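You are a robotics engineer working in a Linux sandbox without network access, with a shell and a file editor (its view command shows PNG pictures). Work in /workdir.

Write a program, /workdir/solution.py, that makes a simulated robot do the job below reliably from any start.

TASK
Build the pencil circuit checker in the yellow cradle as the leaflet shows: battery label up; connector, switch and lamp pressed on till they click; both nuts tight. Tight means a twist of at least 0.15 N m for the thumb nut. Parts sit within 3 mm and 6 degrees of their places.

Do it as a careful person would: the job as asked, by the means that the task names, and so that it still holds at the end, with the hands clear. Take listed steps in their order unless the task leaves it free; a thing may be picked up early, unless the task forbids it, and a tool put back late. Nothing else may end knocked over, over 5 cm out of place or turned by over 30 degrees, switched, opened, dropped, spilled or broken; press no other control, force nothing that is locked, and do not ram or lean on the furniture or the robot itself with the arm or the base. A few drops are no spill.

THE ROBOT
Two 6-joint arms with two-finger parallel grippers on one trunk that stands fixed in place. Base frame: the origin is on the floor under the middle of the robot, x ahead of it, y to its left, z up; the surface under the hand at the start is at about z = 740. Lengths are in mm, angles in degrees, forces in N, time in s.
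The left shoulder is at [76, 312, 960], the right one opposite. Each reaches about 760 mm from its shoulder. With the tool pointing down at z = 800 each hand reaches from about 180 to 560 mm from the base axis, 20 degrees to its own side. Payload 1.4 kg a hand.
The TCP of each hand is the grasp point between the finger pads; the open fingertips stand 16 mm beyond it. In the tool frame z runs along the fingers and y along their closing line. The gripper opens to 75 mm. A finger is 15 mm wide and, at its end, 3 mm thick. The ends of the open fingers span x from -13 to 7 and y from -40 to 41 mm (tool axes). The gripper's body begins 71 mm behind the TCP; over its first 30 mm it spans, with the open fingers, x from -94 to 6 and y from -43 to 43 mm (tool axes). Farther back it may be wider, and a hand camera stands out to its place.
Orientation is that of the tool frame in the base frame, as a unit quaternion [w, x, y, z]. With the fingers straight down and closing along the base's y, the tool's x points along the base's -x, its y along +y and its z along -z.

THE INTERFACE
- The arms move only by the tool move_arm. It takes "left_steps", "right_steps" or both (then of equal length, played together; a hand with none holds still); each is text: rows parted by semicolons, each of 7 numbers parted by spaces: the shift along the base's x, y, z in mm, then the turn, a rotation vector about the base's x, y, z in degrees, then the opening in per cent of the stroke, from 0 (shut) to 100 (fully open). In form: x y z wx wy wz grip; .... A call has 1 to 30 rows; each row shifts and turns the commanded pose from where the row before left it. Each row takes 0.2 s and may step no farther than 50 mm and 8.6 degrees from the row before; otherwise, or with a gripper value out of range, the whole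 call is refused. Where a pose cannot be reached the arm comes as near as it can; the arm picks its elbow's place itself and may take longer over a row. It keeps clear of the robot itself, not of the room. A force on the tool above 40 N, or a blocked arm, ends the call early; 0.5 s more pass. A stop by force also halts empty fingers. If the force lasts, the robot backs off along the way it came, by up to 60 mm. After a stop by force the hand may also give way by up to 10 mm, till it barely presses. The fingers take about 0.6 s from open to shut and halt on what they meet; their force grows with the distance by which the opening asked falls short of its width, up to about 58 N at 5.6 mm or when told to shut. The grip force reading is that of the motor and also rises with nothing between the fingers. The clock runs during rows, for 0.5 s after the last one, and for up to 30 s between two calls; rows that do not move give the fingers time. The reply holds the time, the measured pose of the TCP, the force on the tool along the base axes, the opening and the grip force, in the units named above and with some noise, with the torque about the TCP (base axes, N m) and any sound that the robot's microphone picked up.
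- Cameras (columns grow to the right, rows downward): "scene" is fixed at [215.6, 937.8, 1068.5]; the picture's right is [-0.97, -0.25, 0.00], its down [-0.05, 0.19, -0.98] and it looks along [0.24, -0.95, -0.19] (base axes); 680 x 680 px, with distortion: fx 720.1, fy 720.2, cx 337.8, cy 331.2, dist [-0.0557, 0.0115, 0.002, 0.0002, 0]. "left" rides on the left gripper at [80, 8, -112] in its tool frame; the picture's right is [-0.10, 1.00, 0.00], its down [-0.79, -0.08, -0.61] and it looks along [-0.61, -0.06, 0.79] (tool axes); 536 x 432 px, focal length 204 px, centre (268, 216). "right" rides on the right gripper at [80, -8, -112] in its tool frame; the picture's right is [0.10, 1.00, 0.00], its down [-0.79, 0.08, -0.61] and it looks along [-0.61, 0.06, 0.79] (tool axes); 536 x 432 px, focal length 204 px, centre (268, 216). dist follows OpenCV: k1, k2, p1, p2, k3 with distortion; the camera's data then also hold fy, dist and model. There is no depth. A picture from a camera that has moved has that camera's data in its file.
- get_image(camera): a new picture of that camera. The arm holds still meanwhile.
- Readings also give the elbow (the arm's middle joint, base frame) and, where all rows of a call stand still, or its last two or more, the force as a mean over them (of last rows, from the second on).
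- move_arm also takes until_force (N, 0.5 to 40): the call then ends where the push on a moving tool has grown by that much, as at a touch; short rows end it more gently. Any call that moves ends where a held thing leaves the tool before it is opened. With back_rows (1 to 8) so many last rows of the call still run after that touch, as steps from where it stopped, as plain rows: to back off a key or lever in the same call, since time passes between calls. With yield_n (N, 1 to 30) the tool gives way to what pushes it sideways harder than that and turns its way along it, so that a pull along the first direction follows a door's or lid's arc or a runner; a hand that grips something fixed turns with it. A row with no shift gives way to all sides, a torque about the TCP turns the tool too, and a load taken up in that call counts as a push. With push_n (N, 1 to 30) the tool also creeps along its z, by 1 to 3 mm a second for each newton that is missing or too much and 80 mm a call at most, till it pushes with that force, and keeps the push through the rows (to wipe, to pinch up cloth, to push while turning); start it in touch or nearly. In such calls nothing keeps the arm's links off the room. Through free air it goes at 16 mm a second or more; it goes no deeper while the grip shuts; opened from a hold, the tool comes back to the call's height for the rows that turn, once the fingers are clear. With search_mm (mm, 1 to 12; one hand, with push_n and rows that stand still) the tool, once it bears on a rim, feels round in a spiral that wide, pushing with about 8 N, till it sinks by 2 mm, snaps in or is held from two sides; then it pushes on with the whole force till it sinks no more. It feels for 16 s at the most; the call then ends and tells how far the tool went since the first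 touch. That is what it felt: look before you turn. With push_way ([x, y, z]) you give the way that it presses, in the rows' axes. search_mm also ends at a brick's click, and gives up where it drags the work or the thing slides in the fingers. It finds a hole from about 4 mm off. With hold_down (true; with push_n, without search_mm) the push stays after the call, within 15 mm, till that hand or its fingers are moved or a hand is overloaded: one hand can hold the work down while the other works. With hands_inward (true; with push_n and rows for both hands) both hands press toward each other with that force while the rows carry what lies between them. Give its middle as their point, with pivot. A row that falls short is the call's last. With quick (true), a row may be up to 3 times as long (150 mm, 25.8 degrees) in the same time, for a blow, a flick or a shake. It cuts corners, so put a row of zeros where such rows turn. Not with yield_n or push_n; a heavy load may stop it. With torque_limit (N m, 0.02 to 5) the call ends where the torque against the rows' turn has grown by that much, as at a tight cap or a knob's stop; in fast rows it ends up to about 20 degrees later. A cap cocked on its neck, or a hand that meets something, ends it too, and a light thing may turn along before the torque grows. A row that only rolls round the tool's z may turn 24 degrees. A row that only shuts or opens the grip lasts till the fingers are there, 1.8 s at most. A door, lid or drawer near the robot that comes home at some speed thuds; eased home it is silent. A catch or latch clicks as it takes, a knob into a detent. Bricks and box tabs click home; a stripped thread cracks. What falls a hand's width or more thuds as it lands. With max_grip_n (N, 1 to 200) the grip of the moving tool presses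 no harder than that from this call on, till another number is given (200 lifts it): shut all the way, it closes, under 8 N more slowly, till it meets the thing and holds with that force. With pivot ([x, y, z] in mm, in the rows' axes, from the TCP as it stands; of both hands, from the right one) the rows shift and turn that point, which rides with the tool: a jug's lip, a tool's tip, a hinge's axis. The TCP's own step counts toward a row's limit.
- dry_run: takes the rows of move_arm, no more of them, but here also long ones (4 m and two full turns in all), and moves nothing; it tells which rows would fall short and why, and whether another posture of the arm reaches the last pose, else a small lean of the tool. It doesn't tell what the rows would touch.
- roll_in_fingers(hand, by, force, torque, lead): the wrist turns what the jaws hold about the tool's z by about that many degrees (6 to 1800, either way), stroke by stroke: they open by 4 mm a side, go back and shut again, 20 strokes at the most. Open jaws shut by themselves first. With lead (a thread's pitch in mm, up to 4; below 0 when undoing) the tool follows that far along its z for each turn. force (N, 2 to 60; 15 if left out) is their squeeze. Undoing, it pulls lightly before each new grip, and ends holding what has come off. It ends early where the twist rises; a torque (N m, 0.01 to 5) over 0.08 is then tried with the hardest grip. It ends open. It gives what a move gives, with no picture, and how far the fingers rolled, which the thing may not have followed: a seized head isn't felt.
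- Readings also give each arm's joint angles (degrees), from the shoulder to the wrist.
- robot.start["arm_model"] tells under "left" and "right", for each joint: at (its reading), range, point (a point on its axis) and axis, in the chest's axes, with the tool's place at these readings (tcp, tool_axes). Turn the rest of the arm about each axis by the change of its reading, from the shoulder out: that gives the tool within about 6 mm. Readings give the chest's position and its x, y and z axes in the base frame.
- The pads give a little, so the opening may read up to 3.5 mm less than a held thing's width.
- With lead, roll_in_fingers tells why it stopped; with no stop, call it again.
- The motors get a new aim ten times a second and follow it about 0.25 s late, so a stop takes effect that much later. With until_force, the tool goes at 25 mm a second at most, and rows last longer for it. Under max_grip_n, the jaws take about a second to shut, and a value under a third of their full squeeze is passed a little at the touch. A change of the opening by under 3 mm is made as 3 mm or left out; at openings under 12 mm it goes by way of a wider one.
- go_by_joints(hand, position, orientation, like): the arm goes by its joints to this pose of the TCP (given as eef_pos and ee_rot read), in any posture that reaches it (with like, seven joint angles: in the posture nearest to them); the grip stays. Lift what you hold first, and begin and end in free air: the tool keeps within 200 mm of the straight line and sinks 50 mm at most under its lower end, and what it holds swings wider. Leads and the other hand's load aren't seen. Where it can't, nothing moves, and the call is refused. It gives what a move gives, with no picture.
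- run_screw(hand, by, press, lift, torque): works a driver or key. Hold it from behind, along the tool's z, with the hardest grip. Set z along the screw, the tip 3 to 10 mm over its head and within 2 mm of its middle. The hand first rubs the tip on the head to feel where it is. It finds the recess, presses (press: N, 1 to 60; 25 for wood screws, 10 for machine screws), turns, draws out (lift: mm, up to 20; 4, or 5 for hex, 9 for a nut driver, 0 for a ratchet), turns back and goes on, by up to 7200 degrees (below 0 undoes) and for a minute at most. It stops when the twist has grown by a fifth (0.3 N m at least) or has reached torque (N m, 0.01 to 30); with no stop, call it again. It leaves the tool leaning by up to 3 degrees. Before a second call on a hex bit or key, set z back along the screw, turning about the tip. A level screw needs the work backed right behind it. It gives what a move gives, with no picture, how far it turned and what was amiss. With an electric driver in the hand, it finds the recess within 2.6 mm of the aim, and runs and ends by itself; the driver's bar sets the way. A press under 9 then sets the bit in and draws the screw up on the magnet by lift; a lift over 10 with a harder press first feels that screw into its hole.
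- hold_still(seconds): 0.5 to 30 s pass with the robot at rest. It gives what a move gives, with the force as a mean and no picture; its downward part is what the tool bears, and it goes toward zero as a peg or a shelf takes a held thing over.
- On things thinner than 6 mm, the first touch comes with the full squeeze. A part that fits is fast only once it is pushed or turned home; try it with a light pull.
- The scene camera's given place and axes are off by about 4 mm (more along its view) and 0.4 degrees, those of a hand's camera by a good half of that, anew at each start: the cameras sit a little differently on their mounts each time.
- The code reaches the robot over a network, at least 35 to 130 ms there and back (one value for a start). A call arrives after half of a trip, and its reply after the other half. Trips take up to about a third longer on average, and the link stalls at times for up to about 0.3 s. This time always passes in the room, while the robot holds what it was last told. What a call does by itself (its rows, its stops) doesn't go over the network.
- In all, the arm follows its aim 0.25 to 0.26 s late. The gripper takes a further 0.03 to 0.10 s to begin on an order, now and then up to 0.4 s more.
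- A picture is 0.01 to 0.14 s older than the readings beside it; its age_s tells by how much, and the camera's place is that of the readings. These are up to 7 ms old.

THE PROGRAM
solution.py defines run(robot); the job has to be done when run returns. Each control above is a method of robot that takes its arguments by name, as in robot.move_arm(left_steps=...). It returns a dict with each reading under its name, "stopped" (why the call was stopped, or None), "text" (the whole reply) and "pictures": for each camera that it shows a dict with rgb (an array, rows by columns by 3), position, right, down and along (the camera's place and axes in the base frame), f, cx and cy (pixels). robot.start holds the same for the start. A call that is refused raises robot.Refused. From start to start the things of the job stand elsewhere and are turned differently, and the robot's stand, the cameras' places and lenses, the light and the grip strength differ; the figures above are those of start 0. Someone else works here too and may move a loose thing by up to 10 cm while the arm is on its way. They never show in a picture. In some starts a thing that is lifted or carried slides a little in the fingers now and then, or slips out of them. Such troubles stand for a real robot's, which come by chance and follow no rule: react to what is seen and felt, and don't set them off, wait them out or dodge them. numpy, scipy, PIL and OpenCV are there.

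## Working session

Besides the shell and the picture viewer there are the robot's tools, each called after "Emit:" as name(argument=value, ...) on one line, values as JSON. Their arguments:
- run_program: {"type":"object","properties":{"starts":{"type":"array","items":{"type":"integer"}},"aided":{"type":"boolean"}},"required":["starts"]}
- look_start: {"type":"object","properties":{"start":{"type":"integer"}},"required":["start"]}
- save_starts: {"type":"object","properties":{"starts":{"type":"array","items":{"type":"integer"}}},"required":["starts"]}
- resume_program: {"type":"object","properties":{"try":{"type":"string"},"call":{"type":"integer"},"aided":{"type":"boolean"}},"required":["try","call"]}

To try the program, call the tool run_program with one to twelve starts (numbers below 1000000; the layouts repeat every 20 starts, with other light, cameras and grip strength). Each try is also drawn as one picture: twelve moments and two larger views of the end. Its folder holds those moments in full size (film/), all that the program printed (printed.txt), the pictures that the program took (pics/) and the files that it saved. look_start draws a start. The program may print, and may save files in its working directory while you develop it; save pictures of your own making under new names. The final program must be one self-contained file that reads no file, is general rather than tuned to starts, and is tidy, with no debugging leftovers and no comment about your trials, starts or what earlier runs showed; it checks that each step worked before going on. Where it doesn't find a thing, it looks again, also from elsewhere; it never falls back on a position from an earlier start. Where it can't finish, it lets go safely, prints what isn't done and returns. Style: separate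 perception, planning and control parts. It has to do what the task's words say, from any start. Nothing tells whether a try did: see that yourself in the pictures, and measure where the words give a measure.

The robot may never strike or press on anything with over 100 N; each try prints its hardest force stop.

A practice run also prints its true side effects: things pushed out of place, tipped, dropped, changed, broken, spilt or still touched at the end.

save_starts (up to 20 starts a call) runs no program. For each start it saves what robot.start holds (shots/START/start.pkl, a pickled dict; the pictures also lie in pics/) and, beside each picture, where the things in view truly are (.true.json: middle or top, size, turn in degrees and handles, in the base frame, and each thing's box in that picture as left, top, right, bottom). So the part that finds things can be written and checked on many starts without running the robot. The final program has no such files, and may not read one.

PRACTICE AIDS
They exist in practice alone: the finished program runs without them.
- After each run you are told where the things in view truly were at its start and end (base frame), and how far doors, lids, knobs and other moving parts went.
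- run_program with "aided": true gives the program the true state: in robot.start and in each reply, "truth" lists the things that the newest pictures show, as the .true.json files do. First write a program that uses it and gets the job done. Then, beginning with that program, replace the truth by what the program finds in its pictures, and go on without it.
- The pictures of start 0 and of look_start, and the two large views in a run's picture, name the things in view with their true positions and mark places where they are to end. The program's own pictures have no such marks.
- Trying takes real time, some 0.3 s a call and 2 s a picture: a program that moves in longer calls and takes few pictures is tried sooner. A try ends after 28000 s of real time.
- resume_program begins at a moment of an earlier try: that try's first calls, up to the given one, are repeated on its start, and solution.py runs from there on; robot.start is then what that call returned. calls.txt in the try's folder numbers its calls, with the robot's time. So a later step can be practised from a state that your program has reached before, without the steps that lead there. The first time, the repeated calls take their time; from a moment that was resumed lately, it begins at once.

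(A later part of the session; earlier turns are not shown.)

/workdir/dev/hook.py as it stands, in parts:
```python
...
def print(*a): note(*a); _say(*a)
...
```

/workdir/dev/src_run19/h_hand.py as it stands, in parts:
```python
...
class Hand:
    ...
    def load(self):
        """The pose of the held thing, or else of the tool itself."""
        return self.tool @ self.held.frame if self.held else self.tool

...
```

Emit:
run_program(starts=[120,128,132,134,142,149,150,155,156,157,158,159], aided=true)

```text
start 120: the program ran to its end; ended at 1377 s after 560 calls; force stops 0; side effects: none; picture: runs/019_start120/film.png
truly, at the start (base frame, mm): kit battery middle [574.0, 310.0, 761.0], turned -90.0 degrees; probe pencil middle [523.0, 230.0, 769.0], turned 0.0 degrees; probe pencil middle [523.0, 180.0, 769.0], turned 0.0 degrees; clamp bar middle [608.0, 148.0, 756.0], turned -160.0 degrees; clamp bar middle [571.0, -27.0, 756.0], turned 120.0 degrees; battery connector middle [475.0, 310.0, 759.0], turned -90.0 degrees; thumb nut middle [379.0, -13.0, 759.0], turned -135.0 degrees; thumb nut middle [390.0, -134.0, 759.0], turned 63.0 degrees; plug-in switch middle [441.0, -254.0, 765.0], turned 122.0 degrees; plug-in lamp middle [572.0, -270.0, 767.0], turned -27.0 degrees; checker cradle middle [503.0, 55.0, 773.0], turned -90.0 degrees; green work board middle [525.0, 55.0, 755.0], turned -90.0 degrees
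truly, at the end (base frame, mm): kit battery middle [609.0, 240.0, 775.0], turned -146.0 degrees; probe pencil middle [523.0, 232.0, 785.0], turned -175.0 degrees; probe pencil middle [523.0, 184.0, 772.0], turned -180.0 degrees; clamp bar middle [608.0, 148.0, 756.0], turned -160.0 degrees; clamp bar middle [571.0, -27.0, 756.0], turned 120.0 degrees; battery connector middle [434.0, 28.0, 757.0], turned 8.0 degrees; thumb nut middle [379.0, -13.0, 759.0], turned -135.0 degrees; thumb nut middle [390.0, -134.0, 759.0], turned 63.0 degrees; plug-in switch middle [441.0, -254.0, 765.0], turned 122.0 degrees; plug-in lamp middle [572.0, -270.0, 767.0], turned -27.0 degrees; grey school sock middle [412.0, 614.0, 748.0], its own corners (two of the hem, then the upper outer ends) [[447.0, 756.0, 749.0], [346.0, 620.0, 749.0], [422.0, 462.0, 750.0], [471.0, 490.0, 751.0]], the middle of its top edge [416.0, 642.0, 745.0], 100% lying open; sock tray middle [450.0, 613.0, 746.0], turned -90.0 degrees; grey school sock middle [496.0, 614.0, 748.0], its own corners (two of the hem, then the upper outer ends) [[531.0, 756.0, 749.0], [430.0, 620.0, 749.0], [506.0, 462.0, 750.0], [555.0, 490.0, 751.0]], the middle of its top edge [500.0, 642.0, 745.0], 100% lying open; checker cradle middle [600.0, 258.0, 782.0], turned -146.0 degrees
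connector: it keeps catching on the way down
battery: no battery is to be found
battery: the battery lies otherwise than it seemed
Stopped: the battery could not be fitted.  Not done: battery, connector, right pencil, left pencil, far clamp bar, near clamp bar, far thumb nut, near thumb nut, switch, lamp

start 128: the program ran to its end; ended at 799 s after 521 calls; force stops 0; side effects: none; picture: runs/019_start128/film.png
truly, at the start (base frame, mm): kit battery middle [424.0, 210.0, 761.0], turned -90.0 degrees; probe pencil middle [373.0, 130.0, 769.0], turned -1.0 degrees; probe pencil middle [373.0, 80.0, 769.0], turned -1.0 degrees; clamp bar middle [407.0, 125.0, 756.0], turned 98.0 degrees; clamp bar middle [479.0, 8.0, 756.0], turned -116.0 degrees; battery connector middle [325.0, 210.0, 759.0], turned -90.0 degrees; thumb nut middle [442.0, -158.0, 759.0], turned 114.0 degrees; thumb nut middle [267.0, -230.0, 759.0], turned 137.0 degrees; plug-in switch middle [291.0, -336.0, 765.0], turned 80.0 degrees; plug-in lamp middle [513.0, -309.0, 767.0], turned -60.0 degrees; checker cradle middle [354.0, -45.0, 773.0], turned -90.0 degrees; green work board middle [375.0, -45.0, 755.0], turned -90.0 degrees; circuit checker leaflet middle [656.0, -87.0, 873.0], turned -87.0 degrees
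truly, at the end (base frame, mm): kit battery middle [373.0, -45.0, 766.0], turned -91.0 degrees; probe pencil middle [405.0, -68.0, 771.0], turned 179.0 degrees; probe pencil middle [405.0, -22.0, 771.0], turned 179.0 degrees; clamp bar middle [331.0, -45.0, 779.0], turned 89.0 degrees; clamp bar middle [425.0, -46.0, 779.0], turned 89.0 degrees; battery connector middle [402.0, -46.0, 766.0], turned -91.0 degrees; thumb nut middle [425.0, -46.0, 790.0], turned 114.0 degrees; thumb nut middle [331.0, -45.0, 790.0], turned 160.0 degrees; plug-in switch middle [287.0, -29.0, 772.0], turned 89.0 degrees; plug-in lamp middle [287.0, -59.0, 775.0], turned 89.0 degrees; grey school sock middle [262.0, 514.0, 748.0], its own corners (two of the hem, then the upper outer ends) [[297.0, 656.0, 749.0], [196.0, 520.0, 749.0], [272.0, 362.0, 750.0], [321.0, 390.0, 751.0]], the middle of its top edge [266.0, 542.0, 745.0], 100% lying open; sock tray middle [300.0, 513.0, 746.0], turned -90.0 degrees; grey school sock middle [346.0, 514.0, 748.0], its own corners (two of the hem, then the upper outer ends) [[381.0, 656.0, 749.0], [280.0, 520.0, 749.0], [356.0, 362.0, 750.0], [405.0, 390.0, 751.0]], the middle of its top edge [350.0, 542.0, 745.0], 100% lying open; washing tray middle [545.0, 513.0, 757.0], turned -90.0 degrees; checker cradle middle [353.0, -45.0, 773.0], turned -91.0 degrees
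The circuit checker is built.

start 132: the program ran to its end; ended at 1154 s after 625 calls; force stops 1, the hardest at 44 N; side effects: none; picture: runs/019_start132/film.png
truly, at the start (base frame, mm): kit battery middle [374.0, 310.0, 761.0], turned -90.0 degrees; probe pencil middle [323.0, 230.0, 769.0], turned 0.0 degrees; probe pencil middle [323.0, 180.0, 769.0], turned 0.0 degrees; clamp bar middle [371.0, 131.0, 756.0], turned 16.0 degrees; clamp bar middle [426.0, 60.0, 756.0], turned -95.0 degrees; battery connector middle [275.0, 310.0, 759.0], turned -90.0 degrees; thumb nut middle [219.0, -81.0, 759.0], turned 22.0 degrees; thumb nut middle [344.0, -106.0, 759.0], turned -15.0 degrees; plug-in switch middle [428.0, -210.0, 765.0], turned 131.0 degrees; plug-in lamp middle [471.0, -188.0, 767.0], turned -150.0 degrees; checker cradle middle [303.0, 55.0, 773.0], turned -90.0 degrees; green work board middle [325.0, 55.0, 755.0], turned -90.0 degrees; circuit checker leaflet middle [636.0, 21.0, 873.0], turned -94.0 degrees; pink wiping cloth middle [476.0, 559.0, 766.0], its own corners [[510.0, 471.0, 753.0], [499.0, 541.0, 745.0], [441.0, 681.0, 786.0], [514.0, 499.0, 777.0]], 24% lying open; grey school sock middle [296.0, 614.0, 748.0], its own corners (two of the hem, then the upper outer ends) [[331.0, 756.0, 749.0], [230.0, 620.0, 749.0], [306.0, 462.0, 750.0], [355.0, 490.0, 751.0]], the middle of its top edge [300.0, 642.0, 745.0], 100% lying open
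truly, at the end (base frame, mm): kit battery middle [413.0, 308.0, 761.0], turned 14.0 degrees; probe pencil middle [332.0, 71.0, 775.0], turned 74.0 degrees; probe pencil middle [376.0, 59.0, 775.0], turned 74.0 degrees; clamp bar middle [348.0, 46.0, 780.0], turned -17.0 degrees; clamp bar middle [374.0, 135.0, 793.0], turned 164.0 degrees; battery connector middle [366.0, 62.0, 770.0], turned -103.0 degrees; thumb nut middle [219.0, -81.0, 759.0], turned 22.0 degrees; thumb nut middle [348.0, 44.0, 791.0], turned 18.0 degrees; plug-in switch middle [428.0, -210.0, 765.0], turned 131.0 degrees; plug-in lamp middle [471.0, -188.0, 767.0], turned -150.0 degrees; grey school sock middle [296.0, 614.0, 748.0], its own corners (two of the hem, then the upper outer ends) [[331.0, 756.0, 749.0], [230.0, 620.0, 749.0], [306.0, 462.0, 750.0], [355.0, 490.0, 751.0]], the middle of its top edge [300.0, 642.0, 745.0], 100% lying open; sock tray middle [250.0, 613.0, 746.0], turned -90.0 degrees; pink wiping cloth middle [476.0, 559.0, 766.0], its own corners [[510.0, 471.0, 753.0], [499.0, 541.0, 745.0], [441.0, 681.0, 786.0], [514.0, 499.0, 777.0]], 24% lying open; shirt tub middle [540.0, -555.0, 775.0], turned 0.0 degrees; orange t-shirt middle [559.0, -541.0, 779.0], its own corners (two of the hem, then the upper outer ends) [[619.0, -517.0, 745.0], [568.0, -564.0, 745.0], [451.0, -530.0, 745.0], [535.0, -502.0, 745.0]], the middle of its top edge [543.0, -519.0, 820.0], 17% lying open; washing tray middle [495.0, 613.0, 757.0], turned -90.0 degrees
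far thumb nut: it does not get tight
battery: no hand can take it
battery: the fingers do not get down round the battery
battery: the battery is not where it was
battery: the hand does not come to rest where it should
battery: stopped in row 10 (left hand): the force on the tool passed its limit at 44 N (the readings are from after the stop); the commanded pose is now the measured one
Stopped: the battery could not be fitted.  Not done: battery, connector, right pencil, left pencil, far clamp bar, near clamp bar, far thumb nut, near thumb nut, switch, lamp

start 134: the program ran to its end; ended at 1090 s after 706 calls; force stops 0; side effects: none; picture: runs/019_start134/film.png
truly, at the start (base frame, mm): kit battery middle [524.0, 260.0, 761.0], turned -90.0 degrees; probe pencil middle [473.0, 180.0, 769.0], turned -1.0 degrees; probe pencil middle [473.0, 130.0, 769.0], turned -1.0 degrees; clamp bar middle [568.0, 53.0, 756.0], turned -82.0 degrees; clamp bar middle [356.0, -93.0, 756.0], turned -34.0 degrees; battery connector middle [425.0, 260.0, 759.0], turned -90.0 degrees; thumb nut middle [343.0, -16.0, 759.0], turned -168.0 degrees; thumb nut middle [360.0, -147.0, 759.0], turned 58.0 degrees; plug-in switch middle [377.0, -279.0, 765.0], turned -178.0 degrees; plug-in lamp middle [496.0, -304.0, 767.0], turned 18.0 degrees; grey school sock middle [362.0, 564.0, 748.0], its own corners (two of the hem, then the upper outer ends) [[397.0, 706.0, 749.0], [296.0, 570.0, 749.0], [372.0, 412.0, 750.0], [421.0, 440.0, 751.0]], the middle of its top edge [366.0, 592.0, 745.0], 100% lying open; sock tray middle [400.0, 563.0, 746.0], turned -90.0 degrees; checker cradle middle [453.0, 5.0, 773.0], turned -90.0 degrees; grey school sock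 middle [446.0, 564.0, 748.0], its own corners (two of the hem, then the upper outer ends) [[481.0, 706.0, 749.0], [380.0, 570.0, 749.0], [456.0, 412.0, 750.0], [505.0, 440.0, 751.0]], the middle of its top edge [450.0, 592.0, 745.0], 100% lying open; green work board middle [475.0, 5.0, 755.0], turned -90.0 degrees; pink wiping cloth middle [626.0, 509.0, 766.0], its own corners [[660.0, 421.0, 753.0], [649.0, 491.0, 745.0], [591.0, 631.0, 786.0], [664.0, 450.0, 777.0]], 24% lying open
truly, at the end (base frame, mm): kit battery middle [473.0, 5.0, 766.0], turned -90.0 degrees; probe pencil middle [507.0, 28.0, 771.0], turned 178.0 degrees; probe pencil middle [505.0, -19.0, 771.0], turned 178.0 degrees; clamp bar middle [432.0, 5.0, 779.0], turned -92.0 degrees; clamp bar middle [525.0, 4.0, 779.0], turned -91.0 degrees; battery connector middle [503.0, 4.0, 766.0], turned -90.0 degrees; thumb nut middle [525.0, 4.0, 790.0], turned 157.0 degrees; thumb nut middle [431.0, 5.0, 790.0], turned -143.0 degrees; plug-in switch middle [387.0, 20.0, 772.0], turned -90.0 degrees; plug-in lamp middle [387.0, -10.0, 774.0], turned 90.0 degrees; grey school sock middle [362.0, 564.0, 748.0], its own corners (two of the hem, then the upper outer ends) [[397.0, 706.0, 749.0], [296.0, 570.0, 749.0], [372.0, 412.0, 750.0], [421.0, 440.0, 751.0]], the middle of its top edge [366.0, 592.0, 745.0], 100% lying open; sock tray middle [400.0, 563.0, 746.0], turned -90.0 degrees; grey school sock middle [446.0, 564.0, 748.0], its own corners (two of the hem, then the upper outer ends) [[481.0, 706.0, 749.0], [380.0, 570.0, 749.0], [456.0, 412.0, 750.0], [505.0, 440.0, 751.0]], the middle of its top edge [450.0, 592.0, 745.0], 100% lying open; pink wiping cloth middle [626.0, 509.0, 766.0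], its own corners [[660.0, 421.0, 753.0], [649.0, 491.0, 745.0], [591.0, 631.0, 786.0], [664.0, 450.0, 777.0]], 24% lying open
The circuit checker is built.

start 142: the program ran to its end; ended at 1587 s after 930 calls; force stops 0; side effects: none; picture: runs/019_start142/film.png
truly, at the start (base frame, mm): kit battery middle [524.0, 260.0, 761.0], turned -90.0 degrees; probe pencil middle [473.0, 180.0, 769.0], turned -1.0 degrees; probe pencil middle [473.0, 130.0, 769.0], turned -1.0 degrees; clamp bar middle [594.0, -45.0, 756.0], turned 148.0 degrees; clamp bar middle [598.0, 38.0, 756.0], turned 51.0 degrees; battery connector middle [425.0, 260.0, 759.0], turned -90.0 degrees; thumb nut middle [330.0, -51.0, 759.0], turned 55.0 degrees; thumb nut middle [368.0, -151.0, 759.0], turned 146.0 degrees; plug-in switch middle [619.0, -216.0, 765.0], turned -12.0 degrees; plug-in lamp middle [554.0, -263.0, 767.0], turned 25.0 degrees; checker cradle middle [453.0, 5.0, 773.0], turned -90.0 degrees; green work board middle [475.0, 5.0, 755.0], turned -90.0 degrees
truly, at the end (base frame, mm): kit battery middle [473.0, 5.0, 766.0], turned -91.0 degrees; probe pencil middle [505.0, -18.0, 771.0], turned -169.0 degrees; probe pencil middle [507.0, 28.0, 771.0], turned -168.0 degrees; clamp bar middle [431.0, 5.0, 779.0], turned 88.0 degrees; clamp bar middle [525.0, 5.0, 779.0], turned 91.0 degrees; battery connector middle [503.0, 5.0, 766.0], turned -91.0 degrees; thumb nut middle [431.0, 5.0, 790.0], turned 5.0 degrees; thumb nut middle [525.0, 4.0, 790.0], turned 85.0 degrees; plug-in switch middle [387.0, 21.0, 773.0], turned 89.0 degrees; plug-in lamp middle [387.0, -9.0, 774.0], turned 89.0 degrees; grey school sock middle [362.0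, 564.0, 748.0], its own corners (two of the hem, then the upper outer ends) [[397.0, 706.0, 749.0], [296.0, 570.0, 749.0], [372.0, 412.0, 750.0], [421.0, 440.0, 751.0]], the middle of its top edge [366.0, 592.0, 745.0], 100% lying open; sock tray middle [400.0, 563.0, 746.0], turned -90.0 degrees; grey school sock middle [446.0, 564.0, 748.0], its own corners (two of the hem, then the upper outer ends) [[481.0, 706.0, 749.0], [380.0, 570.0, 749.0], [456.0, 412.0, 750.0], [505.0, 440.0, 751.0]], the middle of its top edge [450.0, 592.0, 745.0], 100% lying open
battery: no battery is to be found
battery: no hand can take it
battery: no hand can take it
battery: no hand can take it
Stopped: the battery could not be fitted.  Not done: battery

start 149: the program ran to its end; ended at 987 s after 669 calls; force stops 0; side effects: none; picture: runs/019_start149/film.png
truly, at the start (base frame, mm): kit battery middle [424.0, 260.0, 761.0], turned -90.0 degrees; probe pencil middle [373.0, 180.0, 769.0], turned -4.0 degrees; probe pencil middle [373.0, 130.0, 769.0], turned -4.0 degrees; clamp bar middle [206.0, 44.0, 747.0], turned -89.0 degrees; clamp bar middle [497.0, 10.0, 756.0], turned 13.0 degrees; battery connector middle [325.0, 260.0, 759.0], turned -90.0 degrees; thumb nut middle [450.0, 74.0, 759.0], turned -32.0 degrees; thumb nut middle [279.0, -161.0, 759.0], turned -164.0 degrees; plug-in switch middle [310.0, -223.0, 765.0], turned -70.0 degrees; plug-in lamp middle [312.0, -297.0, 767.0], turned -153.0 degrees; checker cradle middle [353.0, 5.0, 773.0], turned -90.0 degrees; green work board middle [375.0, 5.0, 755.0], turned -90.0 degrees; circuit checker leaflet middle [671.0, -4.0, 873.0], turned -90.0 degrees; grey school sock middle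 [346.0, 564.0, 748.0], its own corners (two of the hem, then the upper outer ends) [[381.0, 705.0, 749.0], [280.0, 570.0, 749.0], [356.0, 412.0, 750.0], [405.0, 440.0, 751.0]], the middle of its top edge [351.0, 592.0, 745.0], 100% lying open; pink wiping cloth middle [526.0, 508.0, 766.0], its own corners [[561.0, 420.0, 753.0], [549.0, 491.0, 745.0], [491.0, 631.0, 786.0], [564.0, 449.0, 777.0]], 24% lying open; grey school sock middle [262.0, 564.0, 748.0], its own corners (two of the hem, then the upper outer ends) [[297.0, 705.0, 749.0], [196.0, 570.0, 749.0], [272.0, 412.0, 750.0], [321.0, 440.0, 751.0]], the middle of its top edge [267.0, 592.0, 745.0], 100% lying open
truly, at the end (base frame, mm): kit battery middle [373.0, 4.0, 766.0], turned -91.0 degrees; probe pencil middle [405.0, 28.0, 771.0], turned 179.0 degrees; probe pencil middle [405.0, -19.0, 771.0], turned 179.0 degrees; clamp bar middle [331.0, 5.0, 779.0], turned -91.0 degrees; clamp bar middle [424.0, 5.0, 779.0], turned 89.0 degrees; battery connector middle [403.0, 4.0, 766.0], turned -91.0 degrees; thumb nut middle [425.0, 4.0, 790.0], turned -66.0 degrees; thumb nut middle [331.0, 5.0, 790.0], turned -125.0 degrees; plug-in switch middle [287.0, 20.0, 772.0], turned -90.0 degrees; plug-in lamp middle [287.0, -10.0, 775.0], turned -90.0 degrees; grey school sock middle [262.0, 564.0, 748.0], its own corners (two of the hem, then the upper outer ends) [[297.0, 705.0, 749.0], [196.0, 570.0, 749.0], [272.0, 412.0, 750.0], [321.0, 440.0, 751.0]], the middle of its top edge [267.0, 592.0, 745.0], 100% lying open; sock tray middle [300.0, 563.0, 746.0], turned -90.0 degrees; grey school sock middle [346.0, 564.0, 748.0], its own corners (two of the hem, then the upper outer ends) [[381.0, 705.0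, 749.0], [280.0, 570.0, 749.0], [356.0, 412.0, 750.0], [405.0, 440.0, 751.0]], the middle of its top edge [351.0, 592.0, 745.0], 100% lying open; washing tray middle [545.0, 563.0, 757.0], turned -90.0 degrees; shirt tub middle [590.0, -605.0, 775.0], turned 0.0 degrees; orange t-shirt middle [609.0, -591.0, 779.0], its own corners (two of the hem, then the upper outer ends) [[669.0, -567.0, 745.0], [618.0, -614.0, 745.0], [501.0, -581.0, 745.0], [584.0, -552.0, 745.0]], the middle of its top edge [593.0, -569.0, 820.0], 17% lying open
The circuit checker is built.

start 150: the program ran to its end; ended at 723 s after 478 calls; force stops 0; side effects: none; picture: runs/019_start150/film.png
truly, at the start (base frame, mm): kit battery middle [424.0, 360.0, 761.0], turned -90.0 degrees; probe pencil middle [373.0, 280.0, 769.0], turned -3.0 degrees; probe pencil middle [373.0, 230.0, 769.0], turned -3.0 degrees; clamp bar middle [436.0, 9.0, 756.0], turned 41.0 degrees; clamp bar middle [277.0, 5.0, 756.0], turned -67.0 degrees; battery connector middle [325.0, 360.0, 759.0], turned -90.0 degrees; thumb nut middle [432.0, 167.0, 759.0], turned -175.0 degrees; thumb nut middle [334.0, -63.0, 759.0], turned 75.0 degrees; plug-in switch middle [237.0, -154.0, 765.0], turned -87.0 degrees; plug-in lamp middle [256.0, -190.0, 767.0], turned -45.0 degrees; checker cradle middle [353.0, 105.0, 773.0], turned -90.0 degrees; green work board middle [375.0, 105.0, 755.0], turned -90.0 degrees; circuit checker leaflet middle [669.0, 36.0, 873.0], turned -94.0 degrees; grey school sock middle [262.0, 664.0, 748.0], its own corners (two of the hem, then the upper outer ends) [[297.0, 805.0, 749.0], [196.0, 670.0, 749.0], [272.0, 512.0, 750.0], [321.0, 540.0, 751.0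]], the middle of its top edge [267.0, 692.0, 745.0], 100% lying open; grey school sock middle [346.0, 664.0, 748.0], its own corners (two of the hem, then the upper outer ends) [[381.0, 805.0, 749.0], [280.0, 670.0, 749.0], [356.0, 512.0, 750.0], [405.0, 540.0, 751.0]], the middle of its top edge [351.0, 692.0, 745.0], 100% lying open; sock tray middle [300.0, 663.0, 746.0], turned -90.0 degrees
truly, at the end (base frame, mm): kit battery middle [373.0, 105.0, 766.0], turned -91.0 degrees; probe pencil middle [404.0, 82.0, 771.0], turned 179.0 degrees; probe pencil middle [405.0, 128.0, 771.0], turned 179.0 degrees; clamp bar middle [331.0, 106.0, 779.0], turned 89.0 degrees; clamp bar middle [425.0, 105.0, 779.0], turned -91.0 degrees; battery connector middle [402.0, 105.0, 766.0], turned -91.0 degrees; thumb nut middle [331.0, 105.0, 790.0], turned -22.0 degrees; thumb nut middle [425.0, 104.0, 790.0], turned 79.0 degrees; plug-in switch middle [287.0, 121.0, 772.0], turned -91.0 degrees; plug-in lamp middle [286.0, 91.0, 775.0], turned 90.0 degrees; grey school sock middle [262.0, 664.0, 748.0], its own corners (two of the hem, then the upper outer ends) [[297.0, 805.0, 749.0], [196.0, 670.0, 749.0], [272.0, 512.0, 750.0], [321.0, 540.0, 751.0]], the middle of its top edge [267.0, 692.0, 745.0], 100% lying open; grey school sock middle [346.0, 664.0, 748.0], its own corners (two of the hem, then the upper outer ends) [[381.0, 805.0, 749.0], [280.0, 670.0, 749.0], [356.0, 512.0, 750.0], [405.0, 540.0, 751.0]], the middle of its top edge [351.0, 692.0, 745.0], 100% lying open; sock tray middle [300.0, 663.0, 746.0], turned -90.0 degrees; pink wiping cloth middle [526.0, 608.0, 766.0], its own corners [[561.0, 520.0, 753.0], [549.0, 591.0, 745.0], [491.0, 731.0, 786.0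], [564.0, 549.0, 777.0]], 24% lying open; checker cradle middle [353.0, 105.0, 773.0], turned -91.0 degrees; green work board middle [375.0, 105.0, 755.0], turned -90.0 degrees
The circuit checker is built.

start 155: the program ran to its end; ended at 1622 s after 938 calls; force stops 0; side effects: none; picture: runs/019_start155/film.png
truly, at the start (base frame, mm): kit battery middle [474.0, 210.0, 761.0], turned -90.0 degrees; probe pencil middle [423.0, 130.0, 769.0], turned -4.0 degrees; probe pencil middle [423.0, 80.0, 769.0], turned -4.0 degrees; clamp bar middle [547.0, -90.0, 756.0], turned 29.0 degrees; clamp bar middle [319.0, -144.0, 756.0], turned -81.0 degrees; battery connector middle [375.0, 210.0, 759.0], turned -90.0 degrees; thumb nut middle [511.0, 10.0, 759.0], turned -165.0 degrees; thumb nut middle [389.0, -204.0, 759.0], turned 9.0 degrees; plug-in switch middle [429.0, -401.0, 748.0], turned 159.0 degrees; plug-in lamp middle [307.0, -359.0, 767.0], turned 30.0 degrees; checker cradle middle [403.0, -45.0, 773.0], turned -90.0 degrees; green work board middle [425.0, -45.0, 755.0], turned -90.0 degrees; circuit checker leaflet middle [734.0, -74.0, 873.0], turned -97.0 degrees; grey school sock middle [312.0, 514.0, 748.0], its own corners (two of the hem, then the upper outer ends) [[347.0, 655.0, 749.0], [246.0, 520.0, 749.0], [322.0, 362.0, 750.0], [371.0, 390.0, 751.0]], the middle of its top edge [317.0, 542.0, 745.0], 100% lying open
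truly, at the end (base frame, mm): kit battery middle [423.0, -45.0, 766.0], turned -91.0 degrees; probe pencil middle [455.0, -22.0, 771.0], turned -173.0 degrees; probe pencil middle [455.0, -68.0, 771.0], turned -170.0 degrees; clamp bar middle [381.0, -45.0, 779.0], turned 89.0 degrees; clamp bar middle [474.0, -45.0, 779.0], turned -91.0 degrees; battery connector middle [452.0, -46.0, 766.0], turned -91.0 degrees; thumb nut middle [381.0, -45.0, 790.0], turned 153.0 degrees; thumb nut middle [475.0, -46.0, 790.0], turned -42.0 degrees; plug-in switch middle [429.0, -401.0, 748.0], turned 159.0 degrees; plug-in lamp middle [307.0, -359.0, 767.0], turned 30.0 degrees; grey school sock middle [312.0, 514.0, 748.0], its own corners (two of the hem, then the upper outer ends) [[347.0, 655.0, 749.0], [246.0, 520.0, 749.0], [322.0, 362.0, 750.0], [371.0, 390.0, 751.0]], the middle of its top edge [317.0, 542.0, 745.0], 100% lying open; sock tray middle [350.0, 513.0, 746.0], turned -90.0 degrees; grey school sock middle [396.0, 514.0, 748.0], its own corners (two of the hem, then the upper outer ends) [[431.0, 655.0, 749.0], [330.0, 520.0, 749.0], [406.0, 362.0, 750.0], [455.0, 390.0, 751.0]], the middle of its top edge [401.0, 542.0, 745.0], 100% lying open; pink wiping cloth middle [576.0, 458.0, 766.0], its own corners [[611.0, 370.0, 753.0], [599.0, 441.0, 745.0], [541.0, 581.0, 786.0], [614.0, 399.0, 777.0]], 24% lying open; washing tray middle [595.0, 513.0, 757.0], turned -90.0 degrees
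switch: no switch is to be found
switch: no switch is to be found
switch: no switch is to be found
switch: no switch is to be found
switch: no switch is to be found
Stopped: the switch could not be fitted.  Not done: switch, lamp

start 156: the program ran to its end; ended at 1250 s after 881 calls; force stops 0; side effects: none; picture: runs/019_start156/film.png
truly, at the start (base frame, mm): kit battery middle [424.0, 160.0, 761.0], turned -90.0 degrees; probe pencil middle [373.0, 80.0, 769.0], turned 1.0 degrees; probe pencil middle [373.0, 30.0, 769.0], turned 1.0 degrees; clamp bar middle [479.0, -174.0, 756.0], turned 36.0 degrees; clamp bar middle [389.0, -185.0, 756.0], turned 68.0 degrees; battery connector middle [325.0, 160.0, 759.0], turned -90.0 degrees; thumb nut middle [240.0, -204.0, 759.0], turned -99.0 degrees; thumb nut middle [338.0, -262.0, 759.0], turned 124.0 degrees; plug-in switch middle [395.0, -354.0, 765.0], turned 29.0 degrees; plug-in lamp middle [498.0, -385.0, 767.0], turned 36.0 degrees; checker cradle middle [354.0, -95.0, 773.0], turned -90.0 degrees; green work board middle [375.0, -95.0, 755.0], turned -90.0 degrees; circuit checker leaflet middle [676.0, -136.0, 873.0], turned -100.0 degrees
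truly, at the end (base frame, mm): kit battery middle [373.0, -95.0, 766.0], turned -90.0 degrees; probe pencil middle [405.0, -118.0, 771.0], turned 173.0 degrees; probe pencil middle [405.0, -72.0, 771.0], turned 174.0 degrees; clamp bar middle [331.0, -95.0, 779.0], turned -91.0 degrees; clamp bar middle [425.0, -95.0, 779.0], turned 90.0 degrees; battery connector middle [403.0, -95.0, 766.0], turned -90.0 degrees; thumb nut middle [331.0, -95.0, 790.0], turned 83.0 degrees; thumb nut middle [425.0, -95.0, 790.0], turned -47.0 degrees; plug-in switch middle [287.0, -80.0, 772.0], turned 90.0 degrees; plug-in lamp middle [287.0, -110.0, 775.0], turned 90.0 degrees; grey school sock middle [262.0, 464.0, 748.0], its own corners (two of the hem, then the upper outer ends) [[297.0, 606.0, 749.0], [196.0, 470.0, 749.0], [272.0, 312.0, 750.0], [321.0, 340.0, 751.0]], the middle of its top edge [266.0, 492.0, 745.0], 100% lying open; sock tray middle [300.0, 463.0, 746.0], turned -90.0 degrees; grey school sock middle [346.0, 464.0, 748.0], its own corners (two of the hem, then the upper outer ends) [[381.0, 606.0, 749.0], [280.0, 470.0, 749.0], [356.0, 312.0, 750.0], [405.0, 340.0, 751.0]], the middle of its top edge [350.0, 492.0, 745.0], 100% lying open; pink wiping cloth middle [526.0, 409.0, 766.0], its own corners [[560.0, 321.0, 753.0], [549.0, 391.0, 745.0], [491.0, 531.0, 786.0], [564.0, 349.0, 777.0]], 24% lying open; washing tray middle [545.0, 463.0, 757.0], turned -90.0 degrees; checker cradle middle [353.0, -95.0, 773.0], turned -90.0 degrees
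right pencil: it keeps catching on the way down
left pencil: the fingers do not get down round the pencil
far thumb nut: the thumb nut is not where it was
The circuit checker is built.

start 157: the program ran to its end; ended at 826 s after 544 calls; force stops 0; side effects: none; picture: runs/019_start157/film.png
truly, at the start (base frame, mm): kit battery middle [424.0, 210.0, 761.0], turned -90.0 degrees; probe pencil middle [373.0, 130.0, 769.0], turned -1.0 degrees; probe pencil middle [373.0, 80.0, 769.0], turned -1.0 degrees; clamp bar middle [498.0, -65.0, 756.0], turned 154.0 degrees; clamp bar middle [503.0, 17.0, 756.0], turned -110.0 degrees; battery connector middle [325.0, 210.0, 759.0], turned -90.0 degrees; thumb nut middle [390.0, -163.0, 759.0], turned -140.0 degrees; thumb nut middle [243.0, -200.0, 759.0], turned -111.0 degrees; plug-in switch middle [453.0, -316.0, 765.0], turned -95.0 degrees; plug-in lamp middle [404.0, -392.0, 756.0], turned -23.0 degrees; checker cradle middle [354.0, -45.0, 773.0], turned -90.0 degrees; green work board middle [375.0, -45.0, 755.0], turned -90.0 degrees; circuit checker leaflet middle [681.0, -101.0, 873.0], turned -89.0 degrees
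truly, at the end (base frame, mm): kit battery middle [373.0, -46.0, 766.0], turned -90.0 degrees; probe pencil middle [405.0, -22.0, 771.0], turned 176.0 degrees; probe pencil middle [405.0, -68.0, 771.0], turned 175.0 degrees; clamp bar middle [425.0, -46.0, 779.0], turned -90.0 degrees; clamp bar middle [331.0, -46.0, 779.0], turned 89.0 degrees; battery connector middle [403.0, -46.0, 766.0], turned -90.0 degrees; thumb nut middle [425.0, -45.0, 790.0], turned -143.0 degrees; thumb nut middle [331.0, -45.0, 790.0], turned -144.0 degrees; plug-in switch middle [287.0, -31.0, 772.0], turned -90.0 degrees; plug-in lamp middle [287.0, -60.0, 775.0], turned -90.0 degrees; sock tray middle [300.0, 513.0, 746.0], turned -90.0 degrees; washing tray middle [545.0, 513.0, 757.0], turned -90.0 degrees; orange t-shirt middle [609.0, -641.0, 779.0], its own corners (two of the hem, then the upper outer ends) [[669.0, -616.0, 745.0], [618.0, -664.0, 745.0], [501.0, -630.0, 745.0], [585.0, -602.0, 745.0]], the middle of its top edge [593.0, -619.0, 820.0], 17% lying open; shirt tub middle [590.0, -655.0, 775.0], turned 0.0 degrees; checker cradle middle [353.0, -45.0, 773.0], turned -90.0 degrees; green work board middle [375.0, -45.0, 755.0], turned -90.0 degrees
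right pencil: the clamp bar is not where it was
The circuit checker is built.

start 158: the program ran to its end; ended at 1182 s after 707 calls; force stops 0; side effects: none; picture: runs/019_start158/film.png
truly, at the start (base frame, mm): kit battery middle [474.0, 260.0, 761.0], turned -90.0 degrees; probe pencil middle [423.0, 180.0, 769.0], turned -1.0 degrees; probe pencil middle [423.0, 130.0, 769.0], turned -1.0 degrees; clamp bar middle [535.0, -5.0, 756.0], turned 4.0 degrees; clamp bar middle [479.0, -61.0, 756.0], turned -156.0 degrees; battery connector middle [375.0, 260.0, 759.0], turned -90.0 degrees; thumb nut middle [288.0, -59.0, 759.0], turned -129.0 degrees; thumb nut middle [470.0, -155.0, 759.0], turned 176.0 degrees; plug-in switch middle [303.0, -290.0, 765.0], turned -91.0 degrees; plug-in lamp middle [546.0, -262.0, 767.0], turned -155.0 degrees; checker cradle middle [403.0, 5.0, 773.0], turned -90.0 degrees; grey school sock middle [312.0, 564.0, 748.0], its own corners (two of the hem, then the upper outer ends) [[347.0, 706.0, 749.0], [246.0, 570.0, 749.0], [322.0, 412.0, 750.0], [371.0, 440.0, 751.0]], the middle of its top edge [316.0, 592.0, 745.0], 100% lying open; green work board middle [425.0, 5.0, 755.0], turned -90.0 degrees; sock tray middle [350.0, 563.0, 746.0], turned -90.0 degrees; grey school sock middle [396.0, 564.0, 748.0], its own corners (two of the hem, then the upper outer ends) [[431.0, 706.0, 749.0], [330.0, 570.0, 749.0], [406.0, 412.0, 750.0], [455.0, 440.0, 751.0]], the middle of its top edge [400.0, 592.0, 745.0], 100% lying open; pink wiping cloth middle [576.0, 509.0, 766.0], its own corners [[610.0, 421.0, 753.0], [599.0, 491.0, 745.0], [541.0, 631.0, 786.0], [614.0, 449.0, 777.0]], 24% lying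 open
truly, at the end (base frame, mm): kit battery middle [423.0, 5.0, 766.0], turned -91.0 degrees; probe pencil middle [456.0, 28.0, 771.0], turned 172.0 degrees; probe pencil middle [455.0, -18.0, 771.0], turned 169.0 degrees; clamp bar middle [381.0, 6.0, 779.0], turned -92.0 degrees; clamp bar middle [475.0, 4.0, 779.0], turned -92.0 degrees; battery connector middle [452.0, 5.0, 766.0], turned -91.0 degrees; thumb nut middle [475.0, 4.0, 790.0], turned -157.0 degrees; thumb nut middle [381.0, 5.0, 790.0], turned -44.0 degrees; plug-in switch middle [337.0, 21.0, 772.0], turned -91.0 degrees; plug-in lamp middle [337.0, -9.0, 775.0], turned 89.0 degrees; grey school sock middle [312.0, 564.0, 748.0], its own corners (two of the hem, then the upper outer ends) [[347.0, 706.0, 749.0], [246.0, 570.0, 749.0], [322.0, 412.0, 750.0], [371.0, 440.0, 751.0]], the middle of its top edge [316.0, 592.0, 745.0], 100% lying open; sock tray middle [350.0, 563.0, 746.0], turned -90.0 degrees; grey school sock middle [396.0, 564.0, 748.0], its own corners (two of the hem, then the upper outer ends) [[431.0, 706.0, 749.0], [330.0, 570.0, 749.0], [406.0, 412.0, 750.0], [455.0, 440.0, 751.0]], the middle of its top edge [400.0, 592.0, 745.0], 100% lying open; pink wiping cloth middle [576.0, 509.0, 766.0], its own corners [[610.0, 421.0, 753.0], [599.0, 491.0, 745.0], [541.0, 631.0, 786.0], [614.0, 449.0, 777.0]], 24% lying open; washing tray middle [595.0, 563.0, 757.0], turned -90.0 degrees
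connector: stopped in row 13 (left hand): the held thing left the tool; the commanded pose is now the measured one
connector: the connector is not where it was
The circuit checker is built.

start 159: the program ran to its end; ended at 836 s after 535 calls; force stops 0; side effects: none; picture: runs/019_start159/film.png
truly, at the start (base frame, mm): kit battery middle [424.0, 210.0, 761.0], turned -90.0 degrees; probe pencil middle [373.0, 130.0, 769.0], turned -4.0 degrees; probe pencil middle [373.0, 80.0, 769.0], turned -4.0 degrees; clamp bar middle [250.0, -178.0, 756.0], turned -11.0 degrees; clamp bar middle [507.0, -166.0, 756.0], turned -123.0 degrees; battery connector middle [325.0, 210.0, 759.0], turned -90.0 degrees; thumb nut middle [494.0, 51.0, 759.0], turned -80.0 degrees; thumb nut middle [327.0, -207.0, 759.0], turned 47.0 degrees; plug-in switch middle [276.0, -363.0, 765.0], turned 100.0 degrees; plug-in lamp middle [266.0, -270.0, 767.0], turned 10.0 degrees; checker cradle middle [354.0, -45.0, 773.0], turned -90.0 degrees; green work board middle [375.0, -45.0, 755.0], turned -90.0 degrees; circuit checker leaflet middle [688.0, -63.0, 873.0], turned -101.0 degrees
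truly, at the end (base frame, mm): kit battery middle [373.0, -45.0, 766.0], turned -90.0 degrees; probe pencil middle [406.0, -23.0, 771.0], turned -91.0 degrees; probe pencil middle [406.0, -69.0, 771.0], turned -179.0 degrees; clamp bar middle [332.0, -45.0, 779.0], turned -91.0 degrees; clamp bar middle [426.0, -46.0, 779.0], turned -91.0 degrees; battery connector middle [403.0, -45.0, 766.0], turned -90.0 degrees; thumb nut middle [331.0, -45.0, 790.0], turned 67.0 degrees; thumb nut middle [425.0, -46.0, 790.0], turned -173.0 degrees; plug-in switch middle [287.0, -30.0, 772.0], turned -90.0 degrees; plug-in lamp middle [287.0, -60.0, 775.0], turned 90.0 degrees; grey school sock middle [262.0, 514.0, 748.0], its own corners (two of the hem, then the upper outer ends) [[297.0, 656.0, 749.0], [196.0, 520.0, 749.0], [272.0, 362.0, 750.0], [321.0, 390.0, 751.0]], the middle of its top edge [266.0, 542.0, 745.0], 100% lying open; sock tray middle [300.0, 513.0, 746.0], turned -90.0 degrees; grey school sock middle [346.0, 514.0, 748.0], its own corners (two of the hem, then the upper outer ends) [[381.0, 656.0, 749.0], [280.0, 520.0, 749.0], [356.0, 362.0, 750.0], [405.0, 390.0, 751.0]], the middle of its top edge [350.0, 542.0, 745.0], 100% lying open; pink wiping cloth middle [526.0, 459.0, 766.0], its own corners [[560.0, 371.0, 753.0], [549.0, 441.0, 745.0], [491.0, 581.0, 786.0], [564.0, 399.0, 777.0]], 24% lying open; washing tray middle [545.0, 513.0, 757.0], turned -90.0 degrees; blue wiping cloth middle [545.0, 600.0, 762.0], its own corners [[588.0, 583.0, 745.0], [532.0, 510.0, 746.0], [530.0, 638.0, 775.0], [603.0, 687.0, 757.0]], 24% lying open
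left pencil: stopped in row 16 (left hand): the held thing left the tool; the commanded pose is now the measured one
The circuit checker is built.
```

```bash
cd /workdir; grep -E "^STEP|CAUGHT|FITTED|weights|: " runs/019_start120/trace.txt | grep -v "^  #" | sed 's/  */ /g' | cut -c1-110 | head -24; python3 - <<'E'
import pickle
for s in (120,132):
    last=None
    for e in pickle.load(open(f'/workdir/runs/019_start{s}/log.pkl','rb')):
        if e['kind']=='view':
            c=[(t['centre'],t['yaw'],t['tilt']) for t in e['truth'] if 'cradle' in t['name']]
            if c and (last is None or max(abs(a-b) for a,b in zip(c[0][0],last))>1): print(s,e['n'],c); last=c[0][0]
E
```

```text
 weights
STEP battery
 weights pen 1.24/20085 thu 0.00/0 cla 1.06/20795 cla 0.90/1486 lam 0.92/150 thu 0.00/0 pen 1.24/22419 swi 0.0
STEP battery
 FITTED battery [ 1.72 -0.64 0. 0. 0. -1. ] False
 weights bat 0.70/5050
STEP connector
 weights pen 1.27/12803 thu 0.78/1037 cla 0.94/8863 cla 1.02/1593 lam 1.00/71 thu 0.62/257 pen 1.27/10369 swi 
STEP connector
 CAUGHT at 0.0 spot [0. 0.] landed [1.76 0.09] lead [-0.88 -0.04]
 FITTED connector [-1.78 -0.5 0. 0. 0. -0.08] False
 weights con 0.69/730
STEP connector
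 CAUGHT at 4.4 spot [0. 0.] landed [1.06 0.32] lead [-0.53 -0.16]
 CAUGHT at 4.7 spot [0. 0.] landed [ 1.21 -0.65] lead [-1.14 0.16]
 CAUGHT at 4.8 spot [-0.2 0. ] landed [ 1.33 -0.01] lead [-1.9 0.17]
 CAUGHT at 4.6 spot [-0.2 0. ] landed [-0.64 -0.69] lead [-1.68 0.52]
 CAUGHT at 4.8 spot [-0.2 0.2] landed [-0.6 0.39] lead [-1.48 0.42]
 CAUGHT at 4.7 spot [0. 0.] landed [-1.33 0.5 ] lead [-0.81 0.17]
 CAUGHT at 4.8 spot [0. 0.] landed [-0.53 -0.14] lead [-0.55 0.24]
 CAUGHT at 4.7 spot [ 0.2 -0. ] landed [-0.31 -0.13] lead [-0.29 0.3 ]
 CAUGHT at 4.8 spot [0.2 0.8] landed [-0.12 0.67] lead [-0.13 0.37]
 CAUGHT at 4.7 spot [ 0.2 -1. ] landed [ 0.61 -0.88] lead [-0.34 0.31]
connector: it keeps catching on the way down
120 7 [([503.0, 55.0, 773.0], -90.0, 0)]
120 227 [([521.0, 68.0, 813.0], 166.0, 19)]
120 229 [([510.0, 74.0, 809.0], -150.0, 20)]
120 231 [([513.0, 69.0, 825.0], -164.0, 21)]
120 233 [([519.0, 69.0, 827.0], 166.0, 20)]
120 235 [([530.0, 71.0, 826.0], 136.0, 21)]
120 237 [([631.0, 79.0, 809.0], -177.0, 40)]
120 239 [([636.0, 81.0, 804.0], 170.0, 40)]
120 241 [([644.0, 75.0, 807.0], 139.0, 40)]
120 243 [([598.0, 69.0, 815.0], -163.0, 40)]
120 245 [([616.0, 83.0, 825.0], 169.0, 30)]
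120 247 [([624.0, 92.0, 818.0], 140.0, 29)]
120 249 [([456.0, 100.0, 842.0], -165.0, 10)]
120 251 [([446.0, 230.0, 838.0], -155.0, 10)]
120 253 [([445.0, 347.0, 840.0], -147.0, 9)]
120 255 [([589.0, 339.0, 837.0], -148.0, 19)]
120 257 [([571.0, 214.0, 827.0], -155.0, 28)]
120 259 [([578.0, 90.0, 836.0], -160.0, 30)]
120 262 [([273.0, 456.0, 945.0], -179.0, 1)]
120 275 [([626.0, 93.0, 822.0], 139.0, 29)]
120 277 [([613.0, 83.0, 816.0], 168.0, 28)]
120 279 [([596.0, 68.0, 816.0], -162.0, 39)]
120 281 [([676.0, 109.0, 808.0], 172.0, 38)]
120 283 [([678.0, 109.0, 813.0], 171.0, 39)]
120 285 [([680.0, 106.0, 806.0], 156.0, 38)]
120 287 [([643.0, 107.0, 816.0], -175.0, 38)]
120 289 [([641.0, 113.0, 815.0], 172.0, 38)]
120 291 [([662.0, 125.0, 823.0], 141.0, 39)]
120 293 [([452.0, 100.0, 834.0], -165.0, 8)]
120 295 [([445.0, 228.0, 836.0], -155.0, 8)]
120 297 [([447.0, 348.0, 839.0], -147.0, 8)]
120 299 [([589.0, 339.0, 836.0], -148.0, 18)]
120 301 [([571.0, 215.0, 826.0], -155.0, 27)]
120 303 [([578.0, 89.0, 836.0], -160.0, 28)]
120 306 [([272.0, 456.0, 940.0], -179.0, 1)]
120 319 [([656.0, 129.0, 815.0], 142.0, 37)]
120 321 [([641.0, 112.0, 809.0], 170.0, 36)]
120 323 [([644.0, 104.0, 823.0], -173.0, 38)]
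120 325 [([468.0, 100.0, 833.0], 137.0, 7)]
120 327 [([460.0, 229.0, 835.0], 144.0, 7)]
120 329 [([463.0, 349.0, 838.0], 153.0, 7)]
120 331 [([604.0, 355.0, 834.0], 152.0, 17)]
120 333 [([605.0, 237.0, 834.0], 146.0, 17)]
120 335 [([594.0, 120.0, 824.0], 140.0, 26)]
120 338 [([276.0, 451.0, 944.0], -180.0, 1)]
120 345 [([298.0, 264.0, 824.0], -157.0, 6)]
120 347 [([307.0, 263.0, 820.0], 175.0, 6)]
120 349 [([316.0, 255.0, 822.0], 144.0, 6)]
120 351 [([449.0, 98.0, 835.0], -165.0, 6)]
120 353 [([445.0, 228.0, 832.0], -155.0, 6)]
120 355 [([445.0, 348.0, 833.0], -147.0, 6)]
120 357 [([589.0, 341.0, 835.0], -148.0, 16)]
120 359 [([571.0, 215.0, 825.0], -154.0, 25)]
120 361 [([580.0, 90.0, 832.0], -160.0, 26)]
120 364 [([272.0, 457.0, 939.0], -179.0, 3)]
120 377 [([313.0, 256.0, 821.0], 144.0, 5)]
120 379 [([308.0, 258.0, 820.0], 174.0, 5)]
120 381 [([301.0, 263.0, 821.0], -156.0, 5)]
120 383 [([466.0, 102.0, 834.0], 137.0, 5)]
120 385 [([460.0, 229.0, 830.0], 144.0, 4)]
120 387 [([463.0, 349.0, 834.0], 154.0, 5)]
120 389 [([604.0, 355.0, 832.0], 153.0, 15)]
120 391 [([607.0, 236.0, 832.0], 146.0, 15)]
120 393 [([594.0, 120.0, 822.0], 140.0, 23)]
120 395 [([460.0, 69.0, 799.0], -167.0, 5)]
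120 397 [([456.0, 61.0, 796.0], 164.0, 14)]
120 399 [([448.0, 58.0, 798.0], 134.0, 33)]
120 401 [([442.0, 64.0, 820.0], -167.0, 4)]
120 403 [([446.0, 66.0, 819.0], 165.0, 3)]
120 405 [([450.0, 58.0, 817.0], 134.0, 3)]
120 408 [([272.0, 452.0, 939.0], -180.0, 5)]
120 410 [([272.0, 449.0, 937.0], 180.0, 5)]
120 433 [([451.0, 97.0, 830.0], -165.0, 4)]
120 435 [([445.0, 228.0, 828.0], -155.0, 4)]
120 437 [([447.0, 345.0, 829.0], -147.0, 4)]
120 439 [([592.0, 336.0, 829.0], -148.0, 14)]
120 441 [([574.0, 214.0, 820.0], -155.0, 22)]
120 443 [([583.0, 87.0, 828.0], -160.0, 24)]
120 445 [([318.0, 55.0, 814.0], 128.0, 3)]
120 447 [([311.0, 54.0, 817.0], 155.0, 4)]
120 449 [([306.0, 60.0, 816.0], -173.0, 3)]
120 451 [([463.0, 97.0, 830.0], 137.0, 3)]
120 453 [([461.0, 227.0, 827.0], 144.0, 4)]
120 455 [([459.0, 347.0, 829.0], 153.0, 4)]
120 457 [([602.0, 351.0, 831.0], 152.0, 13)]
120 459 [([606.0, 234.0, 828.0], 146.0, 13)]
120 461 [([593.0, 117.0, 818.0], 140.0, 21)]
120 464 [([274.0, 447.0, 936.0], -179.0, 7)]
120 497 [([451.0, 99.0, 830.0], -164.0, 3)]
120 499 [([446.0, 227.0, 826.0], -155.0, 3)]
120 501 [([445.0, 344.0, 829.0], -147.0, 3)]
120 503 [([591.0, 336.0, 829.0], -148.0, 13)]
120 505 [([600.0, 258.0, 782.0], -146.0, 20)]
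132 7 [([303.0, 55.0, 773.0], -90.0, 0)]
132 303 [([303.0, 55.0, 775.0], -90.0, 1)]
132 306 [([302.0, 56.0, 778.0], -90.0, 2)]
132 310 [([300.0, 57.0, 779.0], -89.0, 3)]
132 319 [([301.0, 57.0, 777.0], -89.0, 4)]
132 351 [([301.0, 59.0, 778.0], -90.0, 5)]
132 363 [([301.0, 64.0, 778.0], -91.0, 5)]
132 368 [([300.0, 61.0, 778.0], -97.0, 4)]
132 373 [([302.0, 63.0, 778.0], -94.0, 4)]
132 378 [([303.0, 61.0, 778.0], -96.0, 4)]
132 383 [([304.0, 92.0, 779.0], -123.0, 6)]
132 385 [([306.0, 91.0, 779.0], -124.0, 3)]
132 415 [([339.0, 117.0, 778.0], -176.0, 1)]
132 430 [([336.0, 115.0, 777.0], -173.0, 3)]
132 436 [([331.0, 112.0, 777.0], -166.0, 3)]
132 504 [([331.0, 110.0, 779.0], -166.0, 3)]
132 510 [([334.0, 112.0, 780.0], -171.0, 4)]
132 512 [([336.0, 113.0, 780.0], -175.0, 4)]
132 518 [([334.0, 110.0, 780.0], -164.0, 5)]
132 530 [([354.0, 104.0, 783.0], 180.0, 7)]
132 603 [([351.0, 105.0, 784.0], 179.0, 10)]
132 608 [([369.0, 115.0, 784.0], 164.0, 8)]
```

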